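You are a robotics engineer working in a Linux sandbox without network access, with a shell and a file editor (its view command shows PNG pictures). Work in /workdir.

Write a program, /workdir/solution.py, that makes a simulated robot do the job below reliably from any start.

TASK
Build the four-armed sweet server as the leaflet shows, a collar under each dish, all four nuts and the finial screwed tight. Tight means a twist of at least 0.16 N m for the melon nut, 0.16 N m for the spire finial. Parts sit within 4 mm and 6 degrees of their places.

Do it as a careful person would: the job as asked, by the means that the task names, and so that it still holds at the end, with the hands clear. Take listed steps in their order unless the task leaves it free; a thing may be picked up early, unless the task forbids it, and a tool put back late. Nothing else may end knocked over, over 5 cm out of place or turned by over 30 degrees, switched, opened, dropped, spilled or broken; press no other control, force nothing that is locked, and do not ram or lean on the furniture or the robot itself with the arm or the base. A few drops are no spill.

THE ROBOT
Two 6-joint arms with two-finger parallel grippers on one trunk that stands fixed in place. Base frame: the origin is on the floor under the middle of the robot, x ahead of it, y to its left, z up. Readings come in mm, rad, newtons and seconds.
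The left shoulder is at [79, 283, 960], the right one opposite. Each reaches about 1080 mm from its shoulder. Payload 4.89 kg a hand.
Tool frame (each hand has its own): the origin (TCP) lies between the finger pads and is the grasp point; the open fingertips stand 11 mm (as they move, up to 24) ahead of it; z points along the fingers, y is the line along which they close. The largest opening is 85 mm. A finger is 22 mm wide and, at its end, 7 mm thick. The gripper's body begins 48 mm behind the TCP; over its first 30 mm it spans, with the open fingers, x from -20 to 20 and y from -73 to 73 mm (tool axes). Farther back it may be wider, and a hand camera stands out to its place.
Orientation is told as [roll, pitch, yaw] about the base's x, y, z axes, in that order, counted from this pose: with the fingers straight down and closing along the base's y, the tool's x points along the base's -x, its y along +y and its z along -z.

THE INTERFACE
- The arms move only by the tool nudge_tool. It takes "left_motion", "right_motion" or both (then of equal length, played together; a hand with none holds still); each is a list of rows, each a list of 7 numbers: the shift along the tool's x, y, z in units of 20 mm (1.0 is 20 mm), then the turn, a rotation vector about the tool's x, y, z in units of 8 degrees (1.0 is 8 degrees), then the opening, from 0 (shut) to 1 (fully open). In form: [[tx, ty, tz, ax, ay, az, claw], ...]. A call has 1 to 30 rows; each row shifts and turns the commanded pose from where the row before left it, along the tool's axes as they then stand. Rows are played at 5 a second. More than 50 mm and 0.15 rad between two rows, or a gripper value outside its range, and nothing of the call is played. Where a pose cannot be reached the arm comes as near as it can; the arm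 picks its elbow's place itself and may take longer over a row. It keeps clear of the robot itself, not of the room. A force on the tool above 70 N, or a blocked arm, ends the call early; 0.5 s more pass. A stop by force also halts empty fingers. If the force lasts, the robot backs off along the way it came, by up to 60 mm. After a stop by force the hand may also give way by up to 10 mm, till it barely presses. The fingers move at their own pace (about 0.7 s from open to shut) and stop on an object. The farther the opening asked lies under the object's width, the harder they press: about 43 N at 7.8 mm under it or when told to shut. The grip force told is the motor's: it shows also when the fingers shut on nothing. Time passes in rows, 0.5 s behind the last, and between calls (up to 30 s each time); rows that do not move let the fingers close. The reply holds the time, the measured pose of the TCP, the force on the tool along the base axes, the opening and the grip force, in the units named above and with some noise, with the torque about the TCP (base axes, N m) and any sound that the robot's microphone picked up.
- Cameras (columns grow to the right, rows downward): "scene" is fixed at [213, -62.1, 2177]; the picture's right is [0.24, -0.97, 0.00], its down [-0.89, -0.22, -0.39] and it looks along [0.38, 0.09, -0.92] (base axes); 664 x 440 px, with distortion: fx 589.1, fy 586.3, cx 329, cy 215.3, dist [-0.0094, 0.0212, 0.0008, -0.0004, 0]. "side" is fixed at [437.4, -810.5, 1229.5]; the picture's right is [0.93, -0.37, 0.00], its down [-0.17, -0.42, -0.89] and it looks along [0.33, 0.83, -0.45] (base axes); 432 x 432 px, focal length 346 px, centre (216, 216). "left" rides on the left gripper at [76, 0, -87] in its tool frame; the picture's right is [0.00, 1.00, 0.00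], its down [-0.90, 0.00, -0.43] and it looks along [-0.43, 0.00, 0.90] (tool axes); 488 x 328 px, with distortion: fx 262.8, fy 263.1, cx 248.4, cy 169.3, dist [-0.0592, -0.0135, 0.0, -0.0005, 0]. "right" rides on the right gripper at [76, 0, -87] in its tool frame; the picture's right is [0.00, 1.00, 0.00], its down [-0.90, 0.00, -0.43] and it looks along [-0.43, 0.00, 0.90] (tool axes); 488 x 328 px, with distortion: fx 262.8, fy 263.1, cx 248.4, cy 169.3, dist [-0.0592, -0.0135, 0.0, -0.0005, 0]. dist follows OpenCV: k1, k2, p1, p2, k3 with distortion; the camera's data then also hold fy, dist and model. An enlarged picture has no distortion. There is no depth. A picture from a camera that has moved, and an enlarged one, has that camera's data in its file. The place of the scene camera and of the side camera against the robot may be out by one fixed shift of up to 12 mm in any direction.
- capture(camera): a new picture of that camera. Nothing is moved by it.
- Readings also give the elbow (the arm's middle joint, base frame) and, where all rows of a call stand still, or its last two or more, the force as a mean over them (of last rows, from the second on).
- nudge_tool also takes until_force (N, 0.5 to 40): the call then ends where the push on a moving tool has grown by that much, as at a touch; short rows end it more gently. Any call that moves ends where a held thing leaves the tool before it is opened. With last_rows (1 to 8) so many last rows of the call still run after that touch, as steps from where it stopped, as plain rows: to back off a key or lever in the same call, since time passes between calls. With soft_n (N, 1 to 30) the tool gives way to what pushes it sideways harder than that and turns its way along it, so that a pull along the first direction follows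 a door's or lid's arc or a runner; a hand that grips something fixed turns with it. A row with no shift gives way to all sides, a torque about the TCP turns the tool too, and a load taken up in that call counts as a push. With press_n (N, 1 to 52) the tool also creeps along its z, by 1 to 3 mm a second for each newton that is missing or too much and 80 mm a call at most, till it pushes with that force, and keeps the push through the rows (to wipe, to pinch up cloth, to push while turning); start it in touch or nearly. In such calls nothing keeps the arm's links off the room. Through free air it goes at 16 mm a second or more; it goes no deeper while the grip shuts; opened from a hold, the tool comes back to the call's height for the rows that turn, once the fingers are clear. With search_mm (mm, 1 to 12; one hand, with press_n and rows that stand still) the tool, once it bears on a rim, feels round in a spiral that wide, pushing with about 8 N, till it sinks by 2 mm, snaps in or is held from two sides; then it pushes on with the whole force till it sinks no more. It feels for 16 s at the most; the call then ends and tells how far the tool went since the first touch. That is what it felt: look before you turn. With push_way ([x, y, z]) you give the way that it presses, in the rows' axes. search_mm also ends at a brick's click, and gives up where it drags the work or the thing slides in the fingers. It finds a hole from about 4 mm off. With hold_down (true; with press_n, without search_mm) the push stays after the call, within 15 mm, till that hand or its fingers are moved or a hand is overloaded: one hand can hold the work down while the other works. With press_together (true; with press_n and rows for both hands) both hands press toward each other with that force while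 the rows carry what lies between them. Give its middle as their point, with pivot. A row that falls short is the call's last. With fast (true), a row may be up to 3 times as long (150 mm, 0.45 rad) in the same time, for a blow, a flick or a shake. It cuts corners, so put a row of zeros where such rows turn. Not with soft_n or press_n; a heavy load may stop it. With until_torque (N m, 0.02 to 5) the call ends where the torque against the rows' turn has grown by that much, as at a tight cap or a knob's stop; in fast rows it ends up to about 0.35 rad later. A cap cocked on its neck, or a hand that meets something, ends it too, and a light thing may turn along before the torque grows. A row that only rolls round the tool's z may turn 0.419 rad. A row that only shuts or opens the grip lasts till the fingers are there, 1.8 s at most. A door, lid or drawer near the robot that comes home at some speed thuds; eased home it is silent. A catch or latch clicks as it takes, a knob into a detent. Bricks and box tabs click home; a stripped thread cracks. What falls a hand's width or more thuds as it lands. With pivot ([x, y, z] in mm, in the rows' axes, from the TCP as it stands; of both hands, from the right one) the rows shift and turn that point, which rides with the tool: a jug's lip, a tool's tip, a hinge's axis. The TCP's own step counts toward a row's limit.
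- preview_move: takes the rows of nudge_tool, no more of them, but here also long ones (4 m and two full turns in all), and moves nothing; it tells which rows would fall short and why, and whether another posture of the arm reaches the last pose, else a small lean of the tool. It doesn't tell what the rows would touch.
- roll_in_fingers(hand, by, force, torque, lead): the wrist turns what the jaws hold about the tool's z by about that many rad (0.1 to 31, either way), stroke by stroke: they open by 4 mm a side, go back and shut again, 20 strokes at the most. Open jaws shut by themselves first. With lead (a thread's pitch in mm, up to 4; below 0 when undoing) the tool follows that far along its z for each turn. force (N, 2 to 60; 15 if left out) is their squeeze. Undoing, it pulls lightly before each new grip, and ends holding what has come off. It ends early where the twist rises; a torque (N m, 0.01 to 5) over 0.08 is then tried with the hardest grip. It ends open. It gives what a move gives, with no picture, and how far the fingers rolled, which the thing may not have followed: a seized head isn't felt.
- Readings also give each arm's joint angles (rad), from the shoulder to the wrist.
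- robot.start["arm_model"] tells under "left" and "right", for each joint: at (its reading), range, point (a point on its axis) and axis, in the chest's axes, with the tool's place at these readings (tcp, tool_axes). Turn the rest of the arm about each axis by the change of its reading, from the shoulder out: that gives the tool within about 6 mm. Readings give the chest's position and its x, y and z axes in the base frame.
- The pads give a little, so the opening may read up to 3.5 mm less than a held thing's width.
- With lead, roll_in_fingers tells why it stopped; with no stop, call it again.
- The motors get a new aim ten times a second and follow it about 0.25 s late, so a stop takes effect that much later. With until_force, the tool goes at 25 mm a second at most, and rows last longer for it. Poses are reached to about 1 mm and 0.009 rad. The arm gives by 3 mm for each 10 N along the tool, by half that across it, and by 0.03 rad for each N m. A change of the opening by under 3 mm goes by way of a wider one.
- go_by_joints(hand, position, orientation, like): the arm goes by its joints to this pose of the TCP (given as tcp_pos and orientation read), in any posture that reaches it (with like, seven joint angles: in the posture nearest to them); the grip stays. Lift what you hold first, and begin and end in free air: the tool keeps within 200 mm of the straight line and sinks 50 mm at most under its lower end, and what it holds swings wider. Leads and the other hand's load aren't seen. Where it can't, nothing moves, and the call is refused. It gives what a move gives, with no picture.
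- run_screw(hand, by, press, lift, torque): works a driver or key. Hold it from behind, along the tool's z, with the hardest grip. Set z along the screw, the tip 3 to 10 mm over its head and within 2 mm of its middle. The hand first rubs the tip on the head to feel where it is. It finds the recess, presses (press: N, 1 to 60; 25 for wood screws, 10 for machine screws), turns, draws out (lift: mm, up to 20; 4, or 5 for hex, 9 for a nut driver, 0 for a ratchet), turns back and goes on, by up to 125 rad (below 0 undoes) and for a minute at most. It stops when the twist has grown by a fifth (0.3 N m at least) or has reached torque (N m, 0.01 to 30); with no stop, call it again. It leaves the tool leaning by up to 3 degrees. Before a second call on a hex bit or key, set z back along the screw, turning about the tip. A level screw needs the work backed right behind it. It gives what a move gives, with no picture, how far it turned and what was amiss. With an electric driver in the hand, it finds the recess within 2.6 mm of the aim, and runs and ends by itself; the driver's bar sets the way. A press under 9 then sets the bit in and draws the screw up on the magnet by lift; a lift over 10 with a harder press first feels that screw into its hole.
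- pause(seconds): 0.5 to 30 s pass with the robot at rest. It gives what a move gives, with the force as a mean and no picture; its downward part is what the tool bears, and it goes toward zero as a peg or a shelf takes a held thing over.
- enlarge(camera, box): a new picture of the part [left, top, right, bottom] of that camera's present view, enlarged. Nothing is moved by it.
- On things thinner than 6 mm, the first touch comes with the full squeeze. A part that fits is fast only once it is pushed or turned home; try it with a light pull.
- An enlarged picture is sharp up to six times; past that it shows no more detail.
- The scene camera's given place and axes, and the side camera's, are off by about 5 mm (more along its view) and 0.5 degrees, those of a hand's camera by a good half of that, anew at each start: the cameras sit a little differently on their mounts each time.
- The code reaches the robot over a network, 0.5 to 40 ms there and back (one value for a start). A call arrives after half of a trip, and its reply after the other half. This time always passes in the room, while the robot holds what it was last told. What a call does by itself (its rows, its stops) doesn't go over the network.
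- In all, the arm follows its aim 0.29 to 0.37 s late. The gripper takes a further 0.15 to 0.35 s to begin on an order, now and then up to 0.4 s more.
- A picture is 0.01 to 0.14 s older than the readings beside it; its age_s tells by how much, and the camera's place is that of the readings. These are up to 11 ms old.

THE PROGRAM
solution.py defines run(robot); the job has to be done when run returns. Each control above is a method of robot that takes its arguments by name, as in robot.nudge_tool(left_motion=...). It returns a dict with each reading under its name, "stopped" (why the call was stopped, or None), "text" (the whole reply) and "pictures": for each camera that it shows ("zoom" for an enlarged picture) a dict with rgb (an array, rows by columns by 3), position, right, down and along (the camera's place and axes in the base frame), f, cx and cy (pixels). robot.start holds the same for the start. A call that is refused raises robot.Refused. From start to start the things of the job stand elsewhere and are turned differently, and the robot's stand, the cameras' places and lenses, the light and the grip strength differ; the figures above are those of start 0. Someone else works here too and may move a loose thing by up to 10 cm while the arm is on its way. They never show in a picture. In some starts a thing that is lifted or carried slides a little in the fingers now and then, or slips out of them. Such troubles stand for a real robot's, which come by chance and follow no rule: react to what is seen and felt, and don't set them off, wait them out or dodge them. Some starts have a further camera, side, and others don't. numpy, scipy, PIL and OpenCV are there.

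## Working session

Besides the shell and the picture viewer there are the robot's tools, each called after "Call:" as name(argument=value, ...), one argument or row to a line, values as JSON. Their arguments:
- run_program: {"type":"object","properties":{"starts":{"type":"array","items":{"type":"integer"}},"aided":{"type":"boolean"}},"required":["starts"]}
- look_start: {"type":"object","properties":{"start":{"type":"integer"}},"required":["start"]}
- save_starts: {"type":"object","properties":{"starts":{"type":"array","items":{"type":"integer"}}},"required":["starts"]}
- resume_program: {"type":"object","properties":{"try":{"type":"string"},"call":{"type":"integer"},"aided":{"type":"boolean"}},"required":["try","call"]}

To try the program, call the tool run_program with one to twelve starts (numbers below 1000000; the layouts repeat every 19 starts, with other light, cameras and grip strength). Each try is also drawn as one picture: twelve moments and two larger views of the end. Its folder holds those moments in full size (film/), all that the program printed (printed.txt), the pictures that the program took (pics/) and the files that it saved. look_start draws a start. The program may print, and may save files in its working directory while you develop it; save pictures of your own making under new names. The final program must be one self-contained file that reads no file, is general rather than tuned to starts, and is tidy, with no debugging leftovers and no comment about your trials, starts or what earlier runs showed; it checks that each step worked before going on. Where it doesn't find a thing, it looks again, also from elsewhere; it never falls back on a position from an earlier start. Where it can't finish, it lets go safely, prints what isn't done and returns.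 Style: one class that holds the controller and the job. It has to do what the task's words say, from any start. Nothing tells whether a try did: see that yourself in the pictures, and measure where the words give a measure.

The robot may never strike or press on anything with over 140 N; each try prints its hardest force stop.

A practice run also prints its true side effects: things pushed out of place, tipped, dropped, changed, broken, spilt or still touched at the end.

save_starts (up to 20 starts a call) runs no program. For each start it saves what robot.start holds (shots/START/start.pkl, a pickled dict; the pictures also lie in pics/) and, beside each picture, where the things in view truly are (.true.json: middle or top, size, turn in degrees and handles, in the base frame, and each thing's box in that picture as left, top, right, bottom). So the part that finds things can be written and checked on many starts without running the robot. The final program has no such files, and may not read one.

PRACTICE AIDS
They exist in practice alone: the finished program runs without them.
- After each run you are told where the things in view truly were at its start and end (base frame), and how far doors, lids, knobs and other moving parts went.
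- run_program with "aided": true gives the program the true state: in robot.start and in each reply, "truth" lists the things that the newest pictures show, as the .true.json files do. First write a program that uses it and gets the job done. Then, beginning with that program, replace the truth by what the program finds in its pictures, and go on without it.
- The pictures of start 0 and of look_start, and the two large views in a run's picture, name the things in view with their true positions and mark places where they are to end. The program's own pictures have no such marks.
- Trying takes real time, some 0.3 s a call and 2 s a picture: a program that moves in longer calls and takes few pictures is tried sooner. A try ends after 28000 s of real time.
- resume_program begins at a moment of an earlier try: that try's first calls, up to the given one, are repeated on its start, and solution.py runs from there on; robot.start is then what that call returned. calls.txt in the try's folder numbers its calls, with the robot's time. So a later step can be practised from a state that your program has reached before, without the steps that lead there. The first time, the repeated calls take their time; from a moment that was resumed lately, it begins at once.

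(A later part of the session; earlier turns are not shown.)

View /workdir/pics/a.png

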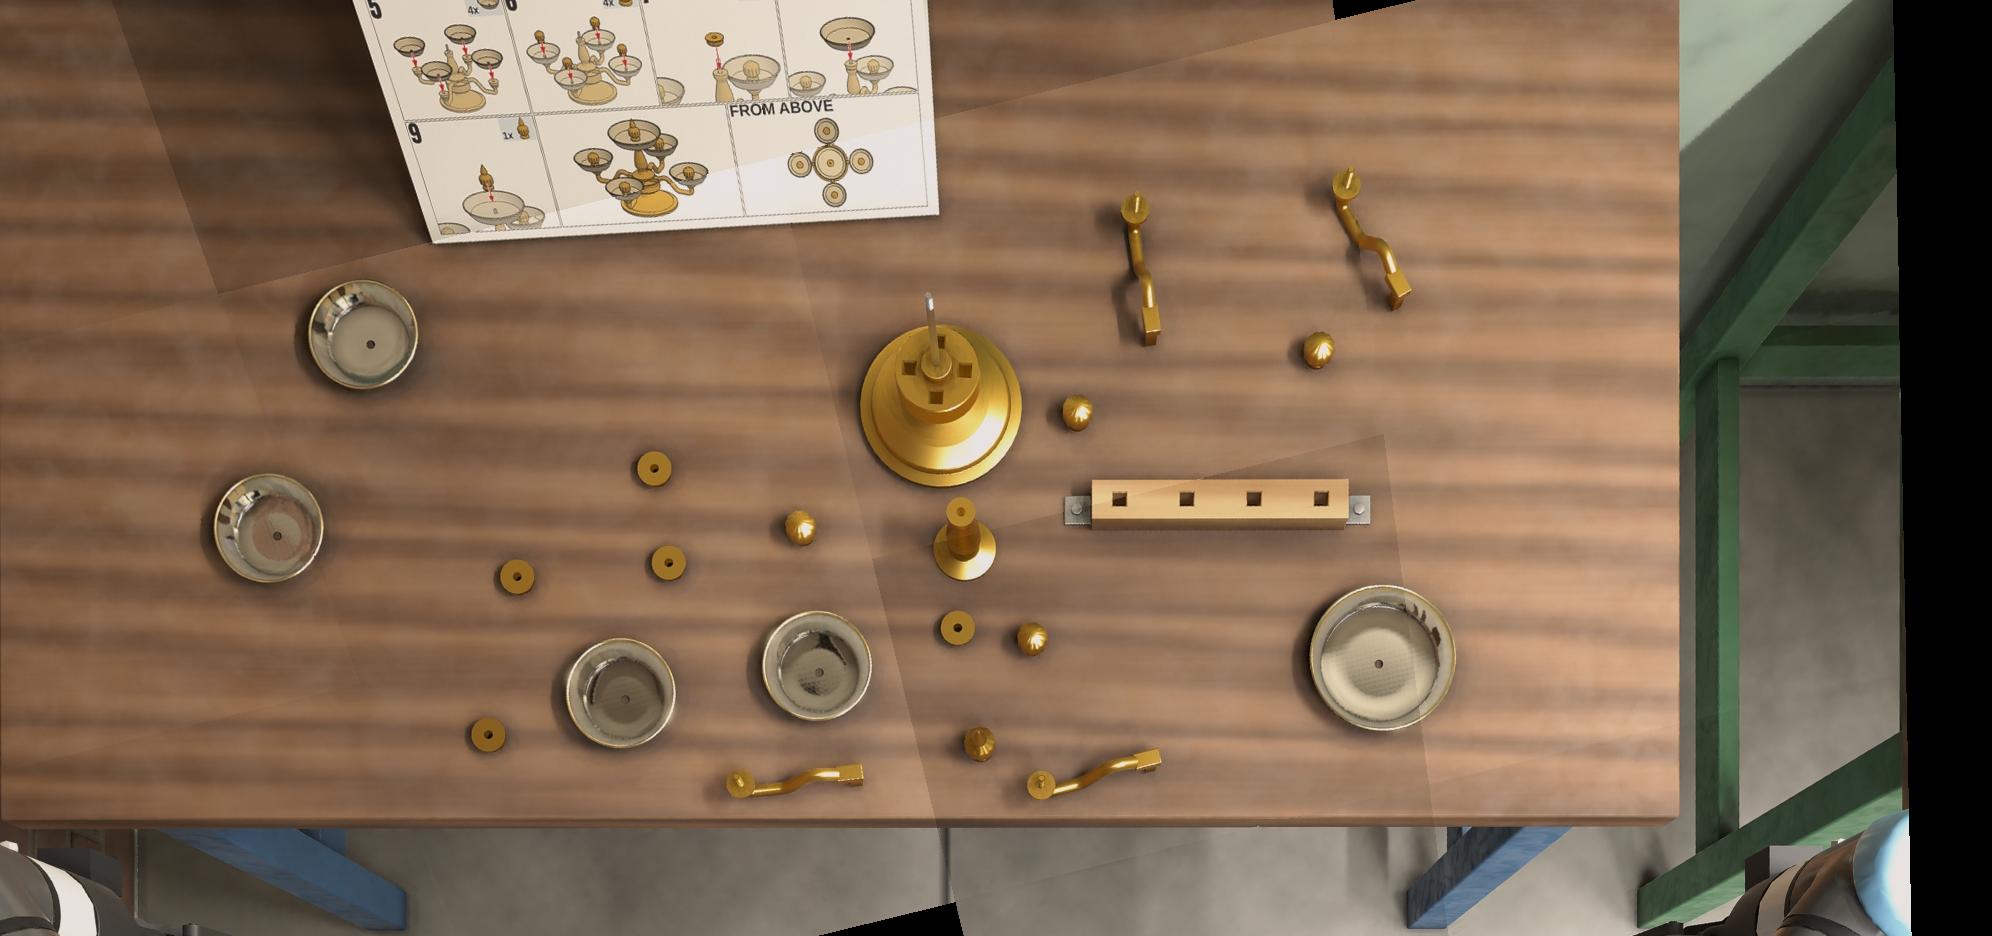

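View /workdir/pics/b.png

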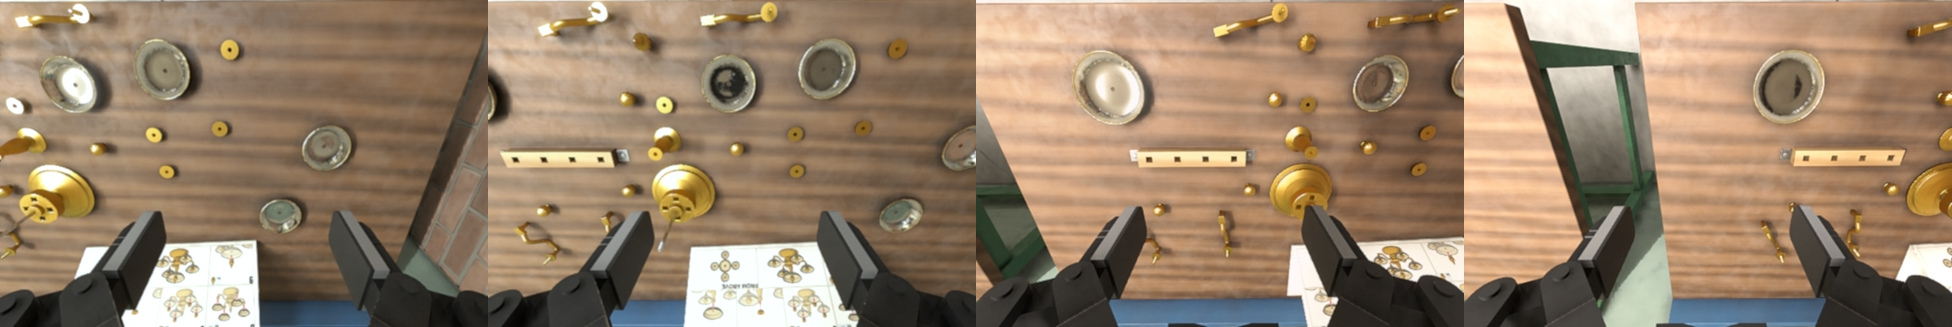

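Call:
run_program(
  starts=[1,2,3,4,5,6,7,8,9,10,11,12],
)

```text
start 1: the program ran to its end; ended at 22 s after 31 calls; force stops 0; side effects: none; picture: runs/010_start1/film.png
truly, at the start (base frame, mm): sweet server base middle [799.0, -149.0, 825.0], turned -97.0 degrees; scroll arm middle [966.0, -268.0, 764.0], turned 19.0 degrees; leaf collar middle [749.0, 7.0, 745.0], turned -81.0 degrees; small sweet dish middle [890.0, 236.0, 750.0], turned 85.0 degrees; scroll arm middle [726.0, -420.0, 764.0], turned -178.0 degrees; leaf collar middle [801.0, 355.0, 745.0], turned -77.0 degrees; small sweet dish middle [644.0, 257.0, 750.0], turned 95.0 degrees; scroll arm middle [852.0, -526.0, 764.0], turned 91.0 degrees; leaf collar middle [741.0, 166.0, 745.0], turned -52.0 degrees; small sweet dish middle [655.0, 11.0, 750.0], turned -27.0 degrees; scroll arm middle [980.0, -575.0, 764.0], turned -57.0 degrees; leaf collar middle [905.0, -76.0, 745.0], turned 8.0 degrees; small sweet dish middle [926.0, 22.0, 750.0], turned 58.0 degrees; flanged column middle [662.0, -110.0, 777.0], turned 107.0 degrees; leaf collar middle [977.0, -139.0, 745.0], turned -25.0 degrees; large sweet dish middle [712.0, -669.0, 750.0], turned -115.0 degrees
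truly, at the end (base frame, mm): sweet server base middle [799.0, -149.0, 825.0], turned -97.0 degrees; scroll arm middle [966.0, -268.0, 764.0], turned 19.0 degrees; leaf collar middle [749.0, 7.0, 745.0], turned -81.0 degrees; small sweet dish middle [890.0, 236.0, 750.0], turned 85.0 degrees; scroll arm middle [726.0, -420.0, 764.0], turned -178.0 degrees; leaf collar middle [801.0, 355.0, 745.0], turned -77.0 degrees; small sweet dish middle [644.0, 257.0, 750.0], turned 95.0 degrees; scroll arm middle [852.0, -526.0, 764.0], turned 91.0 degrees; leaf collar middle [741.0, 166.0, 745.0], turned -52.0 degrees; small sweet dish middle [655.0, 11.0, 750.0], turned -27.0 degrees; scroll arm middle [980.0, -575.0, 764.0], turned -57.0 degrees; leaf collar middle [905.0, -76.0, 745.0], turned 8.0 degrees; small sweet dish middle [926.0, 22.0, 750.0], turned 58.0 degrees; flanged column middle [662.0, -110.0, 777.0], turned 107.0 degrees; leaf collar middle [977.0, -139.0, 745.0], turned -25.0 degrees; large sweet dish middle [712.0, -669.0, 750.0], turned -115.0 degrees

start 2: the program ran to its end; ended at 21 s after 33 calls; force stops 0; side effects: none; picture: runs/010_start2/film.png
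truly, at the start (base frame, mm): sweet server base middle [918.0, -42.0, 825.0], turned -6.0 degrees; scroll arm middle [978.0, -404.0, 764.0], turned -106.0 degrees; leaf collar middle [732.0, 141.0, 745.0], turned 1.0 degrees; small sweet dish middle [784.0, 376.0, 750.0], turned -93.0 degrees; scroll arm middle [906.0, -498.0, 764.0], turned 81.0 degrees; leaf collar middle [920.0, 334.0, 745.0], turned 91.0 degrees; small sweet dish middle [666.0, 413.0, 750.0], turned -176.0 degrees; scroll arm middle [845.0, -462.0, 764.0], turned -97.0 degrees; leaf collar middle [854.0, 463.0, 745.0], turned -131.0 degrees; small sweet dish middle [620.0, 127.0, 750.0], turned -101.0 degrees; scroll arm middle [610.0, -385.0, 764.0], turned -89.0 degrees; leaf collar middle [807.0, 292.0, 745.0], turned 92.0 degrees; small sweet dish middle [905.0, 211.0, 750.0], turned 64.0 degrees; flanged column middle [761.0, -128.0, 777.0], turned -64.0 degrees; leaf collar middle [918.0, 85.0, 745.0], turned -58.0 degrees; large sweet dish middle [723.0, -385.0, 750.0], turned -22.0 degrees
truly, at the end (base frame, mm): sweet server base middle [918.0, -42.0, 825.0], turned -6.0 degrees; scroll arm middle [978.0, -404.0, 764.0], turned -106.0 degrees; leaf collar middle [732.0, 141.0, 745.0], turned 1.0 degrees; small sweet dish middle [784.0, 376.0, 750.0], turned -93.0 degrees; scroll arm middle [906.0, -498.0, 764.0], turned 81.0 degrees; leaf collar middle [920.0, 334.0, 745.0], turned 91.0 degrees; small sweet dish middle [666.0, 413.0, 750.0], turned -176.0 degrees; scroll arm middle [845.0, -462.0, 764.0], turned -97.0 degrees; leaf collar middle [854.0, 463.0, 745.0], turned -131.0 degrees; small sweet dish middle [620.0, 127.0, 750.0], turned -101.0 degrees; scroll arm middle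 [610.0, -385.0, 764.0], turned -89.0 degrees; leaf collar middle [807.0, 292.0, 745.0], turned 92.0 degrees; small sweet dish middle [905.0, 211.0, 750.0], turned 64.0 degrees; flanged column middle [761.0, -128.0, 777.0], turned -64.0 degrees; leaf collar middle [918.0, 85.0, 745.0], turned -58.0 degrees; large sweet dish middle [723.0, -385.0, 750.0], turned -22.0 degrees

start 3: the program ran to its end; ended at 18 s after 30 calls; force stops 0; side effects: none; picture: runs/010_start3/film.png
truly, at the start (base frame, mm): sweet server base middle [740.0, 21.0, 825.0], turned -161.0 degrees; scroll arm middle [758.0, -136.0, 764.0], turned 1.0 degrees; leaf collar middle [666.0, 298.0, 745.0], turned 104.0 degrees; small sweet dish middle [836.0, 263.0, 750.0], turned -51.0 degrees; scroll arm middle [1017.0, -396.0, 764.0], turned -72.0 degrees; leaf collar middle [946.0, 136.0, 745.0], turned 159.0 degrees; small sweet dish middle [901.0, 37.0, 750.0], turned -92.0 degrees; scroll arm middle [929.0, -281.0, 764.0], turned -121.0 degrees; leaf collar middle [745.0, 379.0, 745.0], turned -43.0 degrees; small sweet dish middle [698.0, 218.0, 750.0], turned 179.0 degrees; scroll arm middle [937.0, -407.0, 764.0], turned -87.0 degrees; leaf collar middle [869.0, 405.0, 745.0], turned 110.0 degrees; small sweet dish middle [982.0, 407.0, 750.0], turned 78.0 degrees; flanged column middle [796.0, -242.0, 777.0], turned 102.0 degrees; leaf collar middle [995.0, 20.0, 745.0], turned -53.0 degrees; large sweet dish middle [722.0, -411.0, 750.0], turned -80.0 degrees
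truly, at the end (base frame, mm): sweet server base middle [740.0, 21.0, 825.0], turned -161.0 degrees; scroll arm middle [758.0, -136.0, 764.0], turned 1.0 degrees; leaf collar middle [666.0, 298.0, 745.0], turned 104.0 degrees; small sweet dish middle [836.0, 263.0, 750.0], turned -51.0 degrees; scroll arm middle [1017.0, -396.0, 764.0], turned -72.0 degrees; leaf collar middle [946.0, 136.0, 745.0], turned 159.0 degrees; small sweet dish middle [901.0, 37.0, 750.0], turned -92.0 degrees; scroll arm middle [929.0, -281.0, 764.0], turned -121.0 degrees; leaf collar middle [745.0, 379.0, 745.0], turned -43.0 degrees; small sweet dish middle [698.0, 218.0, 750.0], turned 179.0 degrees; scroll arm middle [937.0, -407.0, 764.0], turned -87.0 degrees; leaf collar middle [869.0, 405.0, 745.0], turned 110.0 degrees; small sweet dish middle [982.0, 407.0, 750.0], turned 78.0 degrees; flanged column middle [796.0, -242.0, 777.0], turned 102.0 degrees; leaf collar middle [995.0, 20.0, 745.0], turned -53.0 degrees; large sweet dish middle [722.0, -411.0, 750.0], turned -80.0 degrees

start 4: the program ran to its end; ended at 19 s after 31 calls; force stops 0; side effects: none; picture: runs/010_start4/film.png
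truly, at the start (base frame, mm): sweet server base middle [756.0, 11.0, 825.0], turned -74.0 degrees; scroll arm middle [926.0, -258.0, 764.0], turned -61.0 degrees; leaf collar middle [650.0, 460.0, 745.0], turned 117.0 degrees; small sweet dish middle [859.0, 250.0, 750.0], turned -139.0 degrees; scroll arm middle [665.0, -170.0, 764.0], turned 100.0 degrees; leaf collar middle [911.0, 405.0, 745.0], turned 71.0 degrees; small sweet dish middle [757.0, 392.0, 750.0], turned 152.0 degrees; scroll arm middle [874.0, -343.0, 766.0], turned 0.0 degrees; leaf collar middle [910.0, 153.0, 745.0], turned -88.0 degrees; small sweet dish middle [679.0, 243.0, 750.0], turned 139.0 degrees; scroll arm middle [1036.0, -477.0, 764.0], turned -19.0 degrees; leaf collar middle [617.0, -7.0, 745.0], turned -77.0 degrees; small sweet dish middle [1078.0, 375.0, 750.0], turned 89.0 degrees; flanged column middle [961.0, -86.0, 777.0], turned -1.0 degrees; leaf collar middle [747.0, -107.0, 745.0], turned 23.0 degrees; large sweet dish middle [702.0, -393.0, 750.0], turned -88.0 degrees
truly, at the end (base frame, mm): sweet server base middle [756.0, 11.0, 825.0], turned -74.0 degrees; scroll arm middle [926.0, -258.0, 764.0], turned -61.0 degrees; leaf collar middle [650.0, 460.0, 745.0], turned 117.0 degrees; small sweet dish middle [859.0, 250.0, 750.0], turned -139.0 degrees; scroll arm middle [665.0, -170.0, 764.0], turned 100.0 degrees; leaf collar middle [911.0, 405.0, 745.0], turned 71.0 degrees; small sweet dish middle [757.0, 392.0, 750.0], turned 152.0 degrees; scroll arm middle [874.0, -343.0, 766.0], turned 0.0 degrees; leaf collar middle [910.0, 153.0, 745.0], turned -88.0 degrees; small sweet dish middle [679.0, 243.0, 750.0], turned 139.0 degrees; scroll arm middle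 [1036.0, -477.0, 764.0], turned -19.0 degrees; leaf collar middle [617.0, -7.0, 745.0], turned -77.0 degrees; small sweet dish middle [1078.0, 375.0, 750.0], turned 89.0 degrees; flanged column middle [961.0, -86.0, 777.0], turned -1.0 degrees; leaf collar middle [747.0, -107.0, 745.0], turned 23.0 degrees; large sweet dish middle [702.0, -393.0, 750.0], turned -88.0 degrees

start 5: the program ran to its end; ended at 21 s after 30 calls; force stops 0; side effects: none; picture: runs/010_start5/film.png
truly, at the start (base frame, mm): sweet server base middle [783.0, -127.0, 825.0], turned -95.0 degrees; scroll arm middle [962.0, -378.0, 764.0], turned 107.0 degrees; leaf collar middle [886.0, 174.0, 745.0], turned 171.0 degrees; small sweet dish middle [786.0, 168.0, 750.0], turned -12.0 degrees; scroll arm middle [793.0, -267.0, 764.0], turned 16.0 degrees; leaf collar middle [1055.0, 257.0, 745.0], turned -176.0 degrees; small sweet dish middle [695.0, 400.0, 750.0], turned -64.0 degrees; scroll arm middle [940.0, -279.0, 764.0], turned -1.0 degrees; leaf collar middle [666.0, 214.0, 745.0], turned 141.0 degrees; small sweet dish middle [907.0, 22.0, 750.0], turned 11.0 degrees; scroll arm middle [898.0, -419.0, 764.0], turned -90.0 degrees; leaf collar middle [684.0, 15.0, 745.0], turned -30.0 degrees; small sweet dish middle [841.0, 319.0, 750.0], turned -97.0 degrees; flanged column middle [645.0, -138.0, 777.0], turned -106.0 degrees; leaf collar middle [634.0, 117.0, 745.0], turned 158.0 degrees; large sweet dish middle [647.0, -569.0, 750.0], turned 93.0 degrees
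truly, at the end (base frame, mm): sweet server base middle [783.0, -127.0, 825.0], turned -95.0 degrees; scroll arm middle [962.0, -378.0, 764.0], turned 107.0 degrees; leaf collar middle [886.0, 174.0, 745.0], turned 171.0 degrees; small sweet dish middle [786.0, 168.0, 750.0], turned -12.0 degrees; scroll arm middle [793.0, -267.0, 764.0], turned 16.0 degrees; leaf collar middle [1055.0, 257.0, 745.0], turned -176.0 degrees; small sweet dish middle [695.0, 400.0, 750.0], turned -64.0 degrees; scroll arm middle [940.0, -279.0, 764.0], turned -1.0 degrees; leaf collar middle [666.0, 214.0, 745.0], turned 141.0 degrees; small sweet dish middle [907.0, 22.0, 750.0], turned 11.0 degrees; scroll arm middle [898.0, -419.0, 764.0], turned -90.0 degrees; leaf collar middle [684.0, 15.0, 745.0], turned -30.0 degrees; small sweet dish middle [841.0, 319.0, 750.0], turned -97.0 degrees; flanged column middle [645.0, -138.0, 777.0], turned -106.0 degrees; leaf collar middle [634.0, 117.0, 745.0], turned 158.0 degrees; large sweet dish middle [647.0, -569.0, 750.0], turned 93.0 degrees

start 6: the program ran to its end; ended at 19 s after 32 calls; force stops 0; side effects: none; picture: runs/010_start6/film.png
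truly, at the start (base frame, mm): sweet server base middle [867.0, 60.0, 825.0], turned 63.0 degrees; scroll arm middle [1001.0, -170.0, 764.0], turned 1.0 degrees; leaf collar middle [676.0, 226.0, 745.0], turned -171.0 degrees; small sweet dish middle [849.0, 312.0, 750.0], turned 26.0 degrees; scroll arm middle [1003.0, -270.0, 764.0], turned -174.0 degrees; leaf collar middle [966.0, 377.0, 745.0], turned -168.0 degrees; small sweet dish middle [797.0, 503.0, 750.0], turned 144.0 degrees; scroll arm middle [1005.0, -71.0, 764.0], turned 73.0 degrees; leaf collar middle [739.0, 366.0, 745.0], turned 16.0 degrees; small sweet dish middle [693.0, 132.0, 750.0], turned 4.0 degrees; scroll arm middle [928.0, -414.0, 749.0], turned -76.0 degrees; leaf collar middle [682.0, 309.0, 745.0], turned -119.0 degrees; small sweet dish middle [969.0, 505.0, 750.0], turned -51.0 degrees; flanged column middle [678.0, -223.0, 777.0], turned -93.0 degrees; leaf collar middle [845.0, 194.0, 745.0], turned 171.0 degrees; large sweet dish middle [728.0, -351.0, 750.0], turned 60.0 degrees
truly, at the end (base frame, mm): sweet server base middle [867.0, 60.0, 825.0], turned 63.0 degrees; scroll arm middle [1001.0, -170.0, 764.0], turned 1.0 degrees; leaf collar middle [676.0, 226.0, 745.0], turned -171.0 degrees; small sweet dish middle [849.0, 312.0, 750.0], turned 26.0 degrees; scroll arm middle [1003.0, -270.0, 764.0], turned -174.0 degrees; leaf collar middle [966.0, 377.0, 745.0], turned -168.0 degrees; small sweet dish middle [797.0, 503.0, 750.0], turned 144.0 degrees; scroll arm middle [1005.0, -71.0, 764.0], turned 73.0 degrees; leaf collar middle [739.0, 366.0, 745.0], turned 16.0 degrees; small sweet dish middle [693.0, 132.0, 750.0], turned 4.0 degrees; scroll arm middle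 [928.0, -414.0, 749.0], turned -76.0 degrees; leaf collar middle [682.0, 309.0, 745.0], turned -119.0 degrees; small sweet dish middle [969.0, 505.0, 750.0], turned -51.0 degrees; flanged column middle [678.0, -223.0, 777.0], turned -93.0 degrees; leaf collar middle [845.0, 194.0, 745.0], turned 171.0 degrees; large sweet dish middle [728.0, -351.0, 750.0], turned 60.0 degrees

start 7: the program ran to its end; ended at 22 s after 29 calls; force stops 0; side effects: none; picture: runs/010_start7/film.png
truly, at the start (base frame, mm): sweet server base middle [857.0, -33.0, 825.0], turned 4.0 degrees; scroll arm middle [774.0, -275.0, 764.0], turned -175.0 degrees; leaf collar middle [1067.0, 189.0, 745.0], turned 141.0 degrees; small sweet dish middle [749.0, 118.0, 750.0], turned -25.0 degrees; scroll arm middle [928.0, -544.0, 764.0], turned -8.0 degrees; leaf collar middle [843.0, 136.0, 745.0], turned 65.0 degrees; small sweet dish middle [754.0, 308.0, 750.0], turned -56.0 degrees; scroll arm middle [902.0, -268.0, 764.0], turned 174.0 degrees; leaf collar middle [743.0, 421.0, 745.0], turned -29.0 degrees; small sweet dish middle [689.0, -19.0, 750.0], turned 94.0 degrees; scroll arm middle [751.0, -182.0, 764.0], turned 74.0 degrees; leaf collar middle [646.0, 88.0, 745.0], turned -21.0 degrees; small sweet dish middle [968.0, 138.0, 750.0], turned 34.0 degrees; flanged column middle [636.0, -236.0, 777.0], turned 164.0 degrees; leaf collar middle [695.0, -350.0, 745.0], turned -88.0 degrees; large sweet dish middle [693.0, -484.0, 750.0], turned 179.0 degrees
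truly, at the end (base frame, mm): sweet server base middle [857.0, -33.0, 825.0], turned 4.0 degrees; scroll arm middle [774.0, -275.0, 764.0], turned -175.0 degrees; leaf collar middle [1067.0, 189.0, 745.0], turned 141.0 degrees; small sweet dish middle [749.0, 118.0, 750.0], turned -25.0 degrees; scroll arm middle [928.0, -544.0, 764.0], turned -8.0 degrees; leaf collar middle [843.0, 136.0, 745.0], turned 65.0 degrees; small sweet dish middle [754.0, 308.0, 750.0], turned -56.0 degrees; scroll arm middle [902.0, -268.0, 764.0], turned 174.0 degrees; leaf collar middle [743.0, 421.0, 745.0], turned -29.0 degrees; small sweet dish middle [689.0, -19.0, 750.0], turned 94.0 degrees; scroll arm middle [751.0, -182.0, 764.0], turned 74.0 degrees; leaf collar middle [646.0, 88.0, 745.0], turned -21.0 degrees; small sweet dish middle [968.0, 138.0, 750.0], turned 34.0 degrees; flanged column middle [636.0, -236.0, 777.0], turned 164.0 degrees; leaf collar middle [695.0, -350.0, 745.0], turned -88.0 degrees; large sweet dish middle [693.0, -484.0, 750.0], turned 179.0 degrees

start 8: the program ran to its end; ended at 21 s after 33 calls; force stops 0; side effects: none; picture: runs/010_start8/film.png
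truly, at the start (base frame, mm): sweet server base middle [868.0, -29.0, 825.0], turned -93.0 degrees; scroll arm middle [755.0, -322.0, 764.0], turned -175.0 degrees; leaf collar middle [799.0, 360.0, 745.0], turned -56.0 degrees; small sweet dish middle [1097.0, 329.0, 750.0], turned -48.0 degrees; scroll arm middle [952.0, -392.0, 764.0], turned -39.0 degrees; leaf collar middle [804.0, 304.0, 745.0], turned 176.0 degrees; small sweet dish middle [735.0, 207.0, 750.0], turned -91.0 degrees; scroll arm middle [1028.0, -197.0, 764.0], turned 141.0 degrees; leaf collar middle [797.0, 84.0, 745.0], turned -94.0 degrees; small sweet dish middle [713.0, 74.0, 750.0], turned -90.0 degrees; scroll arm middle [719.0, -403.0, 764.0], turned -21.0 degrees; leaf collar middle [990.0, 12.0, 745.0], turned -43.0 degrees; small sweet dish middle [925.0, 157.0, 750.0], turned 58.0 degrees; flanged column middle [705.0, -158.0, 777.0], turned 6.0 degrees; leaf collar middle [784.0, -192.0, 745.0], turned -100.0 degrees; large sweet dish middle [804.0, -580.0, 750.0], turned -3.0 degrees
truly, at the end (base frame, mm): sweet server base middle [868.0, -29.0, 825.0], turned -93.0 degrees; scroll arm middle [755.0, -322.0, 764.0], turned -175.0 degrees; leaf collar middle [799.0, 360.0, 745.0], turned -56.0 degrees; small sweet dish middle [1097.0, 329.0, 750.0], turned -48.0 degrees; scroll arm middle [952.0, -392.0, 764.0], turned -39.0 degrees; leaf collar middle [804.0, 304.0, 745.0], turned 176.0 degrees; small sweet dish middle [735.0, 207.0, 750.0], turned -91.0 degrees; scroll arm middle [1028.0, -197.0, 764.0], turned 141.0 degrees; leaf collar middle [797.0, 84.0, 745.0], turned -94.0 degrees; small sweet dish middle [713.0, 74.0, 750.0], turned -90.0 degrees; scroll arm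 middle [719.0, -403.0, 764.0], turned -21.0 degrees; leaf collar middle [990.0, 12.0, 745.0], turned -43.0 degrees; small sweet dish middle [925.0, 157.0, 750.0], turned 58.0 degrees; flanged column middle [705.0, -158.0, 777.0], turned 6.0 degrees; leaf collar middle [784.0, -192.0, 745.0], turned -100.0 degrees; large sweet dish middle [804.0, -580.0, 750.0], turned -3.0 degrees

start 9: the program ran to its end; ended at 22 s after 31 calls; force stops 0; side effects: none; picture: runs/010_start9/film.png
truly, at the start (base frame, mm): sweet server base middle [804.0, -65.0, 825.0], turned 59.0 degrees; scroll arm middle [874.0, -333.0, 766.0], turned 0.0 degrees; leaf collar middle [669.0, 260.0, 745.0], turned 99.0 degrees; small sweet dish middle [789.0, 193.0, 750.0], turned -93.0 degrees; scroll arm middle [874.0, -388.0, 766.0], turned 0.0 degrees; leaf collar middle [818.0, 103.0, 745.0], turned 165.0 degrees; small sweet dish middle [761.0, 313.0, 750.0], turned -3.0 degrees; scroll arm middle [1041.0, -476.0, 764.0], turned 171.0 degrees; leaf collar middle [912.0, 215.0, 745.0], turned -169.0 degrees; small sweet dish middle [662.0, 102.0, 750.0], turned -91.0 degrees; scroll arm middle [924.0, -569.0, 764.0], turned -40.0 degrees; leaf collar middle [1031.0, 61.0, 745.0], turned -112.0 degrees; small sweet dish middle [941.0, 353.0, 750.0], turned 91.0 degrees; flanged column middle [944.0, -218.0, 777.0], turned 70.0 degrees; leaf collar middle [926.0, -48.0, 745.0], turned -88.0 degrees; large sweet dish middle [693.0, -560.0, 750.0], turned 140.0 degrees
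truly, at the end (base frame, mm): sweet server base middle [804.0, -65.0, 825.0], turned 59.0 degrees; scroll arm middle [874.0, -333.0, 766.0], turned 0.0 degrees; leaf collar middle [669.0, 260.0, 745.0], turned 99.0 degrees; small sweet dish middle [789.0, 193.0, 750.0], turned -93.0 degrees; scroll arm middle [874.0, -388.0, 766.0], turned 0.0 degrees; leaf collar middle [818.0, 103.0, 745.0], turned 165.0 degrees; small sweet dish middle [761.0, 313.0, 750.0], turned -3.0 degrees; scroll arm middle [1041.0, -476.0, 764.0], turned 171.0 degrees; leaf collar middle [912.0, 215.0, 745.0], turned -169.0 degrees; small sweet dish middle [662.0, 102.0, 750.0], turned -91.0 degrees; scroll arm middle [924.0, -569.0, 764.0], turned -40.0 degrees; leaf collar middle [1031.0, 61.0, 745.0], turned -112.0 degrees; small sweet dish middle [941.0, 353.0, 750.0], turned 91.0 degrees; flanged column middle [944.0, -218.0, 777.0], turned 70.0 degrees; leaf collar middle [926.0, -48.0, 745.0], turned -88.0 degrees; large sweet dish middle [693.0, -560.0, 750.0], turned 140.0 degrees

start 10: the program ran to its end; ended at 19 s after 30 calls; force stops 0; side effects: none; picture: runs/010_start10/film.png
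truly, at the start (base frame, mm): sweet server base middle [929.0, -201.0, 825.0], turned 143.0 degrees; scroll arm middle [771.0, -151.0, 764.0], turned 47.0 degrees; leaf collar middle [791.0, -55.0, 745.0], turned 137.0 degrees; small sweet dish middle [790.0, 40.0, 750.0], turned 177.0 degrees; scroll arm middle [878.0, -474.0, 764.0], turned -81.0 degrees; leaf collar middle [879.0, 222.0, 745.0], turned -8.0 degrees; small sweet dish middle [940.0, 35.0, 750.0], turned 143.0 degrees; scroll arm middle [655.0, -529.0, 764.0], turned -138.0 degrees; leaf collar middle [774.0, 183.0, 745.0], turned -93.0 degrees; small sweet dish middle [645.0, -40.0, 750.0], turned -50.0 degrees; scroll arm middle [954.0, -596.0, 764.0], turned -22.0 degrees; leaf collar middle [797.0, -278.0, 745.0], turned 100.0 degrees; small sweet dish middle [672.0, 315.0, 750.0], turned 41.0 degrees; flanged column middle [684.0, -327.0, 777.0], turned -22.0 degrees; leaf collar middle [685.0, -221.0, 745.0], turned -96.0 degrees; large sweet dish middle [707.0, -719.0, 750.0], turned 138.0 degrees
truly, at the end (base frame, mm): sweet server base middle [929.0, -201.0, 825.0], turned 143.0 degrees; scroll arm middle [771.0, -151.0, 764.0], turned 47.0 degrees; leaf collar middle [791.0, -55.0, 745.0], turned 137.0 degrees; small sweet dish middle [790.0, 40.0, 750.0], turned 177.0 degrees; scroll arm middle [878.0, -474.0, 764.0], turned -81.0 degrees; leaf collar middle [879.0, 222.0, 745.0], turned -8.0 degrees; small sweet dish middle [940.0, 35.0, 750.0], turned 143.0 degrees; scroll arm middle [655.0, -529.0, 764.0], turned -138.0 degrees; leaf collar middle [774.0, 183.0, 745.0], turned -93.0 degrees; small sweet dish middle [645.0, -40.0, 750.0], turned -50.0 degrees; scroll arm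 middle [954.0, -596.0, 764.0], turned -22.0 degrees; leaf collar middle [797.0, -278.0, 745.0], turned 100.0 degrees; small sweet dish middle [672.0, 315.0, 750.0], turned 41.0 degrees; flanged column middle [684.0, -327.0, 777.0], turned -22.0 degrees; leaf collar middle [685.0, -221.0, 745.0], turned -96.0 degrees; large sweet dish middle [707.0, -719.0, 750.0], turned 138.0 degrees

start 11: the program ran to its end; ended at 22 s after 31 calls; force stops 0; side effects: none; picture: runs/010_start11/film.png
truly, at the start (base frame, mm): sweet server base middle [844.0, -118.0, 825.0], turned -104.0 degrees; scroll arm middle [878.0, -242.0, 764.0], turned 6.0 degrees; leaf collar middle [712.0, 35.0, 745.0], turned -40.0 degrees; small sweet dish middle [815.0, 240.0, 750.0], turned -87.0 degrees; scroll arm middle [892.0, -291.0, 764.0], turned 6.0 degrees; leaf collar middle [817.0, 96.0, 745.0], turned 49.0 degrees; small sweet dish middle [1004.0, 265.0, 750.0], turned 29.0 degrees; scroll arm middle [956.0, -422.0, 764.0], turned -137.0 degrees; leaf collar middle [629.0, 65.0, 745.0], turned 25.0 degrees; small sweet dish middle [675.0, -77.0, 750.0], turned -143.0 degrees; scroll arm middle [838.0, -593.0, 764.0], turned 28.0 degrees; leaf collar middle [706.0, 201.0, 745.0], turned -151.0 degrees; small sweet dish middle [980.0, 100.0, 750.0], turned 73.0 degrees; flanged column middle [662.0, -312.0, 777.0], turned 0.0 degrees; leaf collar middle [606.0, -222.0, 745.0], turned 17.0 degrees; large sweet dish middle [668.0, -554.0, 750.0], turned 98.0 degrees
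truly, at the end (base frame, mm): sweet server base middle [844.0, -118.0, 825.0], turned -104.0 degrees; scroll arm middle [878.0, -242.0, 764.0], turned 6.0 degrees; leaf collar middle [712.0, 35.0, 745.0], turned -40.0 degrees; small sweet dish middle [815.0, 240.0, 750.0], turned -87.0 degrees; scroll arm middle [892.0, -291.0, 764.0], turned 6.0 degrees; leaf collar middle [817.0, 96.0, 745.0], turned 49.0 degrees; small sweet dish middle [1004.0, 265.0, 750.0], turned 29.0 degrees; scroll arm middle [956.0, -422.0, 764.0], turned -137.0 degrees; leaf collar middle [629.0, 65.0, 745.0], turned 25.0 degrees; small sweet dish middle [675.0, -77.0, 750.0], turned -143.0 degrees; scroll arm middle [838.0, -593.0, 764.0], turned 28.0 degrees; leaf collar middle [706.0, 201.0, 745.0], turned -151.0 degrees; small sweet dish middle [980.0, 100.0, 750.0], turned 73.0 degrees; flanged column middle [662.0, -312.0, 777.0], turned 0.0 degrees; leaf collar middle [606.0, -222.0, 745.0], turned 17.0 degrees; large sweet dish middle [668.0, -554.0, 750.0], turned 98.0 degrees

start 12: the program ran to its end; ended at 19 s after 30 calls; force stops 0; side effects: none; picture: runs/010_start12/film.png
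truly, at the start (base frame, mm): sweet server base middle [801.0, 5.0, 825.0], turned -84.0 degrees; scroll arm middle [925.0, -242.0, 764.0], turned 7.0 degrees; leaf collar middle [621.0, 3.0, 745.0], turned 119.0 degrees; small sweet dish middle [935.0, 224.0, 750.0], turned -44.0 degrees; scroll arm middle [908.0, -477.0, 764.0], turned -18.0 degrees; leaf collar middle [740.0, 480.0, 745.0], turned 102.0 degrees; small sweet dish middle [755.0, 380.0, 750.0], turned 176.0 degrees; scroll arm middle [678.0, -218.0, 764.0], turned 2.0 degrees; leaf collar middle [645.0, 201.0, 745.0], turned 0.0 degrees; small sweet dish middle [780.0, 170.0, 750.0], turned 12.0 degrees; scroll arm middle [874.0, -397.0, 766.0], turned 0.0 degrees; leaf collar middle [636.0, 332.0, 745.0], turned 135.0 degrees; small sweet dish middle [1100.0, 371.0, 750.0], turned -167.0 degrees; flanged column middle [673.0, 96.0, 777.0], turned 6.0 degrees; leaf collar middle [946.0, 12.0, 745.0], turned 62.0 degrees; large sweet dish middle [729.0, -469.0, 750.0], turned 1.0 degrees
truly, at the end (base frame, mm): sweet server base middle [801.0, 5.0, 825.0], turned -84.0 degrees; scroll arm middle [925.0, -242.0, 764.0], turned 7.0 degrees; leaf collar middle [621.0, 3.0, 745.0], turned 119.0 degrees; small sweet dish middle [935.0, 224.0, 750.0], turned -44.0 degrees; scroll arm middle [908.0, -477.0, 764.0], turned -18.0 degrees; leaf collar middle [740.0, 480.0, 745.0], turned 102.0 degrees; small sweet dish middle [755.0, 380.0, 750.0], turned 176.0 degrees; scroll arm middle [678.0, -218.0, 764.0], turned 2.0 degrees; leaf collar middle [645.0, 201.0, 745.0], turned 0.0 degrees; small sweet dish middle [780.0, 170.0, 750.0], turned 12.0 degrees; scroll arm middle [874.0, -397.0, 766.0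], turned 0.0 degrees; leaf collar middle [636.0, 332.0, 745.0], turned 135.0 degrees; small sweet dish middle [1100.0, 371.0, 750.0], turned -167.0 degrees; flanged column middle [673.0, 96.0, 777.0], turned 6.0 degrees; leaf collar middle [946.0, 12.0, 745.0], turned 62.0 degrees; large sweet dish middle [729.0, -469.0, 750.0], turned 1.0 degrees
```

```bash
ls /workdir/runs | tr '\n' ' '
```

```text
002_start0 003_start0 004_start0 005_start0 006_start0 007_start0 008_start0 009_start0 010_start1 010_start10 010_start11 010_start12 010_start2 010_start3 010_start4 010_start5 010_start6 010_start7 010_start8 010_start9 
```

Call:
run_program(
  starts=[13,14,15,16,17,18],
)

```text
start 13: the program ran to its end; ended at 19 s after 32 calls; force stops 0; side effects: none; picture: runs/011_start13/film.png
truly, at the start (base frame, mm): sweet server base middle [800.0, -100.0, 825.0], turned -90.0 degrees; scroll arm middle [910.0, 18.0, 764.0], turned 17.0 degrees; leaf collar middle [768.0, 126.0, 745.0], turned -68.0 degrees; small sweet dish middle [658.0, 216.0, 750.0], turned 179.0 degrees; scroll arm middle [698.0, -284.0, 764.0], turned 90.0 degrees; leaf collar middle [728.0, 12.0, 745.0], turned 59.0 degrees; small sweet dish middle [782.0, 279.0, 750.0], turned -160.0 degrees; scroll arm middle [1009.0, -440.0, 764.0], turned -105.0 degrees; leaf collar middle [798.0, 407.0, 745.0], turned -16.0 degrees; small sweet dish middle [953.0, 128.0, 750.0], turned 46.0 degrees; scroll arm middle [837.0, -607.0, 764.0], turned -133.0 degrees; leaf collar middle [630.0, 347.0, 745.0], turned -49.0 degrees; small sweet dish middle [955.0, 313.0, 750.0], turned -60.0 degrees; flanged column middle [812.0, -225.0, 777.0], turned -111.0 degrees; leaf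 collar middle [657.0, -116.0, 745.0], turned -155.0 degrees; large sweet dish middle [688.0, -595.0, 750.0], turned -33.0 degrees
truly, at the end (base frame, mm): sweet server base middle [800.0, -100.0, 825.0], turned -90.0 degrees; scroll arm middle [910.0, 18.0, 764.0], turned 17.0 degrees; leaf collar middle [768.0, 126.0, 745.0], turned -68.0 degrees; small sweet dish middle [658.0, 216.0, 750.0], turned 179.0 degrees; scroll arm middle [698.0, -284.0, 764.0], turned 90.0 degrees; leaf collar middle [728.0, 12.0, 745.0], turned 59.0 degrees; small sweet dish middle [782.0, 279.0, 750.0], turned -160.0 degrees; scroll arm middle [1009.0, -440.0, 764.0], turned -105.0 degrees; leaf collar middle [798.0, 407.0, 745.0], turned -16.0 degrees; small sweet dish middle [953.0, 128.0, 750.0], turned 46.0 degrees; scroll arm middle [837.0, -607.0, 764.0], turned -133.0 degrees; leaf collar middle [630.0, 347.0, 745.0], turned -49.0 degrees; small sweet dish middle [955.0, 313.0, 750.0], turned -60.0 degrees; flanged column middle [812.0, -225.0, 777.0], turned -111.0 degrees; leaf collar middle [657.0, -116.0, 745.0], turned -155.0 degrees; large sweet dish middle [688.0, -595.0, 750.0], turned -33.0 degrees

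start 14: the program ran to its end; ended at 20 s after 29 calls; force stops 0; side effects: none; picture: runs/011_start14/film.png
truly, at the start (base frame, mm): sweet server base middle [914.0, -230.0, 825.0], turned -160.0 degrees; scroll arm middle [692.0, -285.0, 764.0], turned -167.0 degrees; leaf collar middle [619.0, 197.0, 745.0], turned 131.0 degrees; small sweet dish middle [781.0, -1.0, 750.0], turned 145.0 degrees; scroll arm middle [707.0, -389.0, 764.0], turned 13.0 degrees; leaf collar middle [735.0, 119.0, 745.0], turned -171.0 degrees; small sweet dish middle [928.0, 123.0, 750.0], turned -63.0 degrees; scroll arm middle [724.0, -509.0, 764.0], turned -39.0 degrees; leaf collar middle [624.0, 297.0, 745.0], turned -34.0 degrees; small sweet dish middle [616.0, -79.0, 750.0], turned -16.0 degrees; scroll arm middle [971.0, -357.0, 764.0], turned 10.0 degrees; leaf collar middle [915.0, -52.0, 745.0], turned -117.0 degrees; small sweet dish middle [834.0, 264.0, 750.0], turned 100.0 degrees; flanged column middle [777.0, -133.0, 777.0], turned 95.0 degrees; leaf collar middle [711.0, -217.0, 745.0], turned 84.0 degrees; large sweet dish middle [687.0, -668.0, 750.0], turned 145.0 degrees
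truly, at the end (base frame, mm): sweet server base middle [914.0, -230.0, 825.0], turned -160.0 degrees; scroll arm middle [692.0, -285.0, 764.0], turned -167.0 degrees; leaf collar middle [619.0, 197.0, 745.0], turned 131.0 degrees; small sweet dish middle [781.0, -1.0, 750.0], turned 145.0 degrees; scroll arm middle [707.0, -389.0, 764.0], turned 13.0 degrees; leaf collar middle [735.0, 119.0, 745.0], turned -171.0 degrees; small sweet dish middle [928.0, 123.0, 750.0], turned -63.0 degrees; scroll arm middle [724.0, -509.0, 764.0], turned -39.0 degrees; leaf collar middle [624.0, 297.0, 745.0], turned -34.0 degrees; small sweet dish middle [616.0, -79.0, 750.0], turned -16.0 degrees; scroll arm middle [971.0, -357.0, 764.0], turned 10.0 degrees; leaf collar middle [915.0, -52.0, 745.0], turned -117.0 degrees; small sweet dish middle [834.0, 264.0, 750.0], turned 100.0 degrees; flanged column middle [777.0, -133.0, 777.0], turned 95.0 degrees; leaf collar middle [711.0, -217.0, 745.0], turned 84.0 degrees; large sweet dish middle [687.0, -668.0, 750.0], turned 145.0 degrees

start 15: the program ran to its end; ended at 21 s after 31 calls; force stops 0; side effects: none; picture: runs/011_start15/film.png
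truly, at the start (base frame, mm): sweet server base middle [912.0, -131.0, 825.0], turned -86.0 degrees; scroll arm middle [1007.0, -538.0, 764.0], turned 19.0 degrees; leaf collar middle [596.0, 33.0, 745.0], turned -174.0 degrees; small sweet dish middle [695.0, 47.0, 750.0], turned 41.0 degrees; scroll arm middle [880.0, -517.0, 749.0], turned 98.0 degrees; leaf collar middle [764.0, -91.0, 745.0], turned -75.0 degrees; small sweet dish middle [728.0, 257.0, 750.0], turned 70.0 degrees; scroll arm middle [904.0, -321.0, 764.0], turned 99.0 degrees; leaf collar middle [601.0, 206.0, 745.0], turned 5.0 degrees; small sweet dish middle [672.0, -129.0, 750.0], turned -13.0 degrees; scroll arm middle [936.0, -696.0, 764.0], turned 69.0 degrees; leaf collar middle [731.0, -300.0, 745.0], turned 2.0 degrees; small sweet dish middle [894.0, 254.0, 750.0], turned 11.0 degrees; flanged column middle [675.0, -489.0, 777.0], turned -136.0 degrees; leaf collar middle [789.0, -308.0, 745.0], turned 43.0 degrees; large sweet dish middle [710.0, -700.0, 750.0], turned 177.0 degrees
truly, at the end (base frame, mm): sweet server base middle [912.0, -131.0, 825.0], turned -86.0 degrees; scroll arm middle [1007.0, -538.0, 764.0], turned 19.0 degrees; leaf collar middle [596.0, 33.0, 745.0], turned -174.0 degrees; small sweet dish middle [695.0, 47.0, 750.0], turned 41.0 degrees; scroll arm middle [880.0, -517.0, 749.0], turned 98.0 degrees; leaf collar middle [764.0, -91.0, 745.0], turned -75.0 degrees; small sweet dish middle [728.0, 257.0, 750.0], turned 70.0 degrees; scroll arm middle [904.0, -321.0, 764.0], turned 99.0 degrees; leaf collar middle [601.0, 206.0, 745.0], turned 5.0 degrees; small sweet dish middle [672.0, -129.0, 750.0], turned -13.0 degrees; scroll arm middle [936.0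, -696.0, 764.0], turned 69.0 degrees; leaf collar middle [731.0, -300.0, 745.0], turned 2.0 degrees; small sweet dish middle [894.0, 254.0, 750.0], turned 11.0 degrees; flanged column middle [675.0, -489.0, 777.0], turned -136.0 degrees; leaf collar middle [789.0, -308.0, 745.0], turned 43.0 degrees; large sweet dish middle [710.0, -700.0, 750.0], turned 177.0 degrees

start 16: the program ran to its end; ended at 21 s after 30 calls; force stops 0; side effects: none; picture: runs/011_start16/film.png
truly, at the start (base frame, mm): sweet server base middle [800.0, 100.0, 825.0], turned -90.0 degrees; scroll arm middle [658.0, -101.0, 764.0], turned -6.0 degrees; leaf collar middle [688.0, 448.0, 745.0], turned -16.0 degrees; small sweet dish middle [905.0, 583.0, 750.0], turned -137.0 degrees; scroll arm middle [991.0, 164.0, 764.0], turned 84.0 degrees; leaf collar middle [676.0, 153.0, 745.0], turned -99.0 degrees; small sweet dish middle [777.0, 387.0, 750.0], turned -2.0 degrees; scroll arm middle [707.0, -420.0, 764.0], turned -160.0 degrees; leaf collar middle [767.0, 280.0, 745.0], turned -168.0 degrees; small sweet dish middle [657.0, 258.0, 750.0], turned -35.0 degrees; scroll arm middle [952.0, -249.0, 764.0], turned -89.0 degrees; leaf collar middle [936.0, 120.0, 745.0], turned 24.0 degrees; small sweet dish middle [916.0, 344.0, 750.0], turned -53.0 degrees; flanged column middle [710.0, -32.0, 777.0], turned -129.0 degrees; leaf collar middle [942.0, 228.0, 745.0], turned 88.0 degrees; large sweet dish middle [694.0, -213.0, 750.0], turned -110.0 degrees
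truly, at the end (base frame, mm): sweet server base middle [800.0, 100.0, 825.0], turned -90.0 degrees; scroll arm middle [658.0, -101.0, 764.0], turned -6.0 degrees; leaf collar middle [688.0, 448.0, 745.0], turned -16.0 degrees; small sweet dish middle [905.0, 583.0, 750.0], turned -137.0 degrees; scroll arm middle [991.0, 164.0, 764.0], turned 84.0 degrees; leaf collar middle [676.0, 153.0, 745.0], turned -99.0 degrees; small sweet dish middle [777.0, 387.0, 750.0], turned -2.0 degrees; scroll arm middle [707.0, -420.0, 764.0], turned -160.0 degrees; leaf collar middle [767.0, 280.0, 745.0], turned -168.0 degrees; small sweet dish middle [657.0, 258.0, 750.0], turned -35.0 degrees; scroll arm middle [952.0, -249.0, 764.0], turned -89.0 degrees; leaf collar middle [936.0, 120.0, 745.0], turned 24.0 degrees; small sweet dish middle [916.0, 344.0, 750.0], turned -53.0 degrees; flanged column middle [710.0, -32.0, 777.0], turned -129.0 degrees; leaf collar middle [942.0, 228.0, 745.0], turned 88.0 degrees; large sweet dish middle [694.0, -213.0, 750.0], turned -110.0 degrees

start 17: the program ran to its end; ended at 23 s after 30 calls; force stops 0; side effects: none; picture: runs/011_start17/film.png
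truly, at the start (base frame, mm): sweet server base middle [802.0, 100.0, 825.0], turned 0.0 degrees; scroll arm middle [757.0, -115.0, 764.0], turned -11.0 degrees; leaf collar middle [630.0, 588.0, 745.0], turned 87.0 degrees; small sweet dish middle [767.0, 378.0, 750.0], turned 177.0 degrees; scroll arm middle [932.0, -287.0, 764.0], turned 122.0 degrees; leaf collar middle [754.0, 216.0, 745.0], turned 121.0 degrees; small sweet dish middle [734.0, 523.0, 750.0], turned -119.0 degrees; scroll arm middle [591.0, -306.0, 764.0], turned -66.0 degrees; leaf collar middle [805.0, -34.0, 745.0], turned 106.0 degrees; small sweet dish middle [639.0, 305.0, 750.0], turned 132.0 degrees; scroll arm middle [584.0, -134.0, 764.0], turned 90.0 degrees; leaf collar middle [861.0, 329.0, 745.0], turned -78.0 degrees; small sweet dish middle [1082.0, 389.0, 750.0], turned -86.0 degrees; flanged column middle [622.0, 193.0, 777.0], turned -10.0 degrees; leaf collar middle [954.0, -16.0, 745.0], turned 76.0 degrees; large sweet dish middle [728.0, -389.0, 750.0], turned 23.0 degrees
truly, at the end (base frame, mm): sweet server base middle [802.0, 100.0, 825.0], turned 0.0 degrees; scroll arm middle [757.0, -115.0, 764.0], turned -11.0 degrees; leaf collar middle [630.0, 588.0, 745.0], turned 87.0 degrees; small sweet dish middle [767.0, 378.0, 750.0], turned 177.0 degrees; scroll arm middle [932.0, -287.0, 764.0], turned 122.0 degrees; leaf collar middle [754.0, 216.0, 745.0], turned 121.0 degrees; small sweet dish middle [734.0, 523.0, 750.0], turned -119.0 degrees; scroll arm middle [591.0, -306.0, 764.0], turned -66.0 degrees; leaf collar middle [805.0, -34.0, 745.0], turned 106.0 degrees; small sweet dish middle [639.0, 305.0, 750.0], turned 132.0 degrees; scroll arm middle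 [584.0, -134.0, 764.0], turned 90.0 degrees; leaf collar middle [861.0, 329.0, 745.0], turned -78.0 degrees; small sweet dish middle [1082.0, 389.0, 750.0], turned -86.0 degrees; flanged column middle [622.0, 193.0, 777.0], turned -10.0 degrees; leaf collar middle [954.0, -16.0, 745.0], turned 76.0 degrees; large sweet dish middle [728.0, -389.0, 750.0], turned 23.0 degrees

start 18: the program ran to its end; ended at 21 s after 31 calls; force stops 0; side effects: none; picture: runs/011_start18/film.png
truly, at the start (base frame, mm): sweet server base middle [818.0, -168.0, 825.0], turned -87.0 degrees; scroll arm middle [949.0, -394.0, 764.0], turned 24.0 degrees; leaf collar middle [690.0, 293.0, 745.0], turned 103.0 degrees; small sweet dish middle [826.0, 48.0, 750.0], turned 14.0 degrees; scroll arm middle [874.0, -488.0, 766.0], turned 0.0 degrees; leaf collar middle [645.0, 41.0, 745.0], turned -88.0 degrees; small sweet dish middle [774.0, 189.0, 750.0], turned -144.0 degrees; scroll arm middle [922.0, -623.0, 764.0], turned 143.0 degrees; leaf collar middle [663.0, 143.0, 745.0], turned 159.0 degrees; small sweet dish middle [658.0, -141.0, 750.0], turned 16.0 degrees; scroll arm middle [804.0, -330.0, 749.0], turned 70.0 degrees; leaf collar middle [756.0, -63.0, 745.0], turned -165.0 degrees; small sweet dish middle [1042.0, 115.0, 750.0], turned -80.0 degrees; flanged column middle [620.0, -269.0, 777.0], turned -13.0 degrees; leaf collar middle [704.0, -272.0, 745.0], turned 158.0 degrees; large sweet dish middle [701.0, -713.0, 750.0], turned -74.0 degrees
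truly, at the end (base frame, mm): sweet server base middle [818.0, -168.0, 825.0], turned -87.0 degrees; scroll arm middle [949.0, -394.0, 764.0], turned 24.0 degrees; leaf collar middle [690.0, 293.0, 745.0], turned 103.0 degrees; small sweet dish middle [826.0, 48.0, 750.0], turned 14.0 degrees; scroll arm middle [874.0, -488.0, 766.0], turned 0.0 degrees; leaf collar middle [645.0, 41.0, 745.0], turned -88.0 degrees; small sweet dish middle [774.0, 189.0, 750.0], turned -144.0 degrees; scroll arm middle [922.0, -623.0, 764.0], turned 143.0 degrees; leaf collar middle [663.0, 143.0, 745.0], turned 159.0 degrees; small sweet dish middle [658.0, -141.0, 750.0], turned 16.0 degrees; scroll arm middle [804.0, -330.0, 749.0], turned 70.0 degrees; leaf collar middle [756.0, -63.0, 745.0], turned -165.0 degrees; small sweet dish middle [1042.0, 115.0, 750.0], turned -80.0 degrees; flanged column middle [620.0, -269.0, 777.0], turned -13.0 degrees; leaf collar middle [704.0, -272.0, 745.0], turned 158.0 degrees; large sweet dish middle [701.0, -713.0, 750.0], turned -74.0 degrees
```

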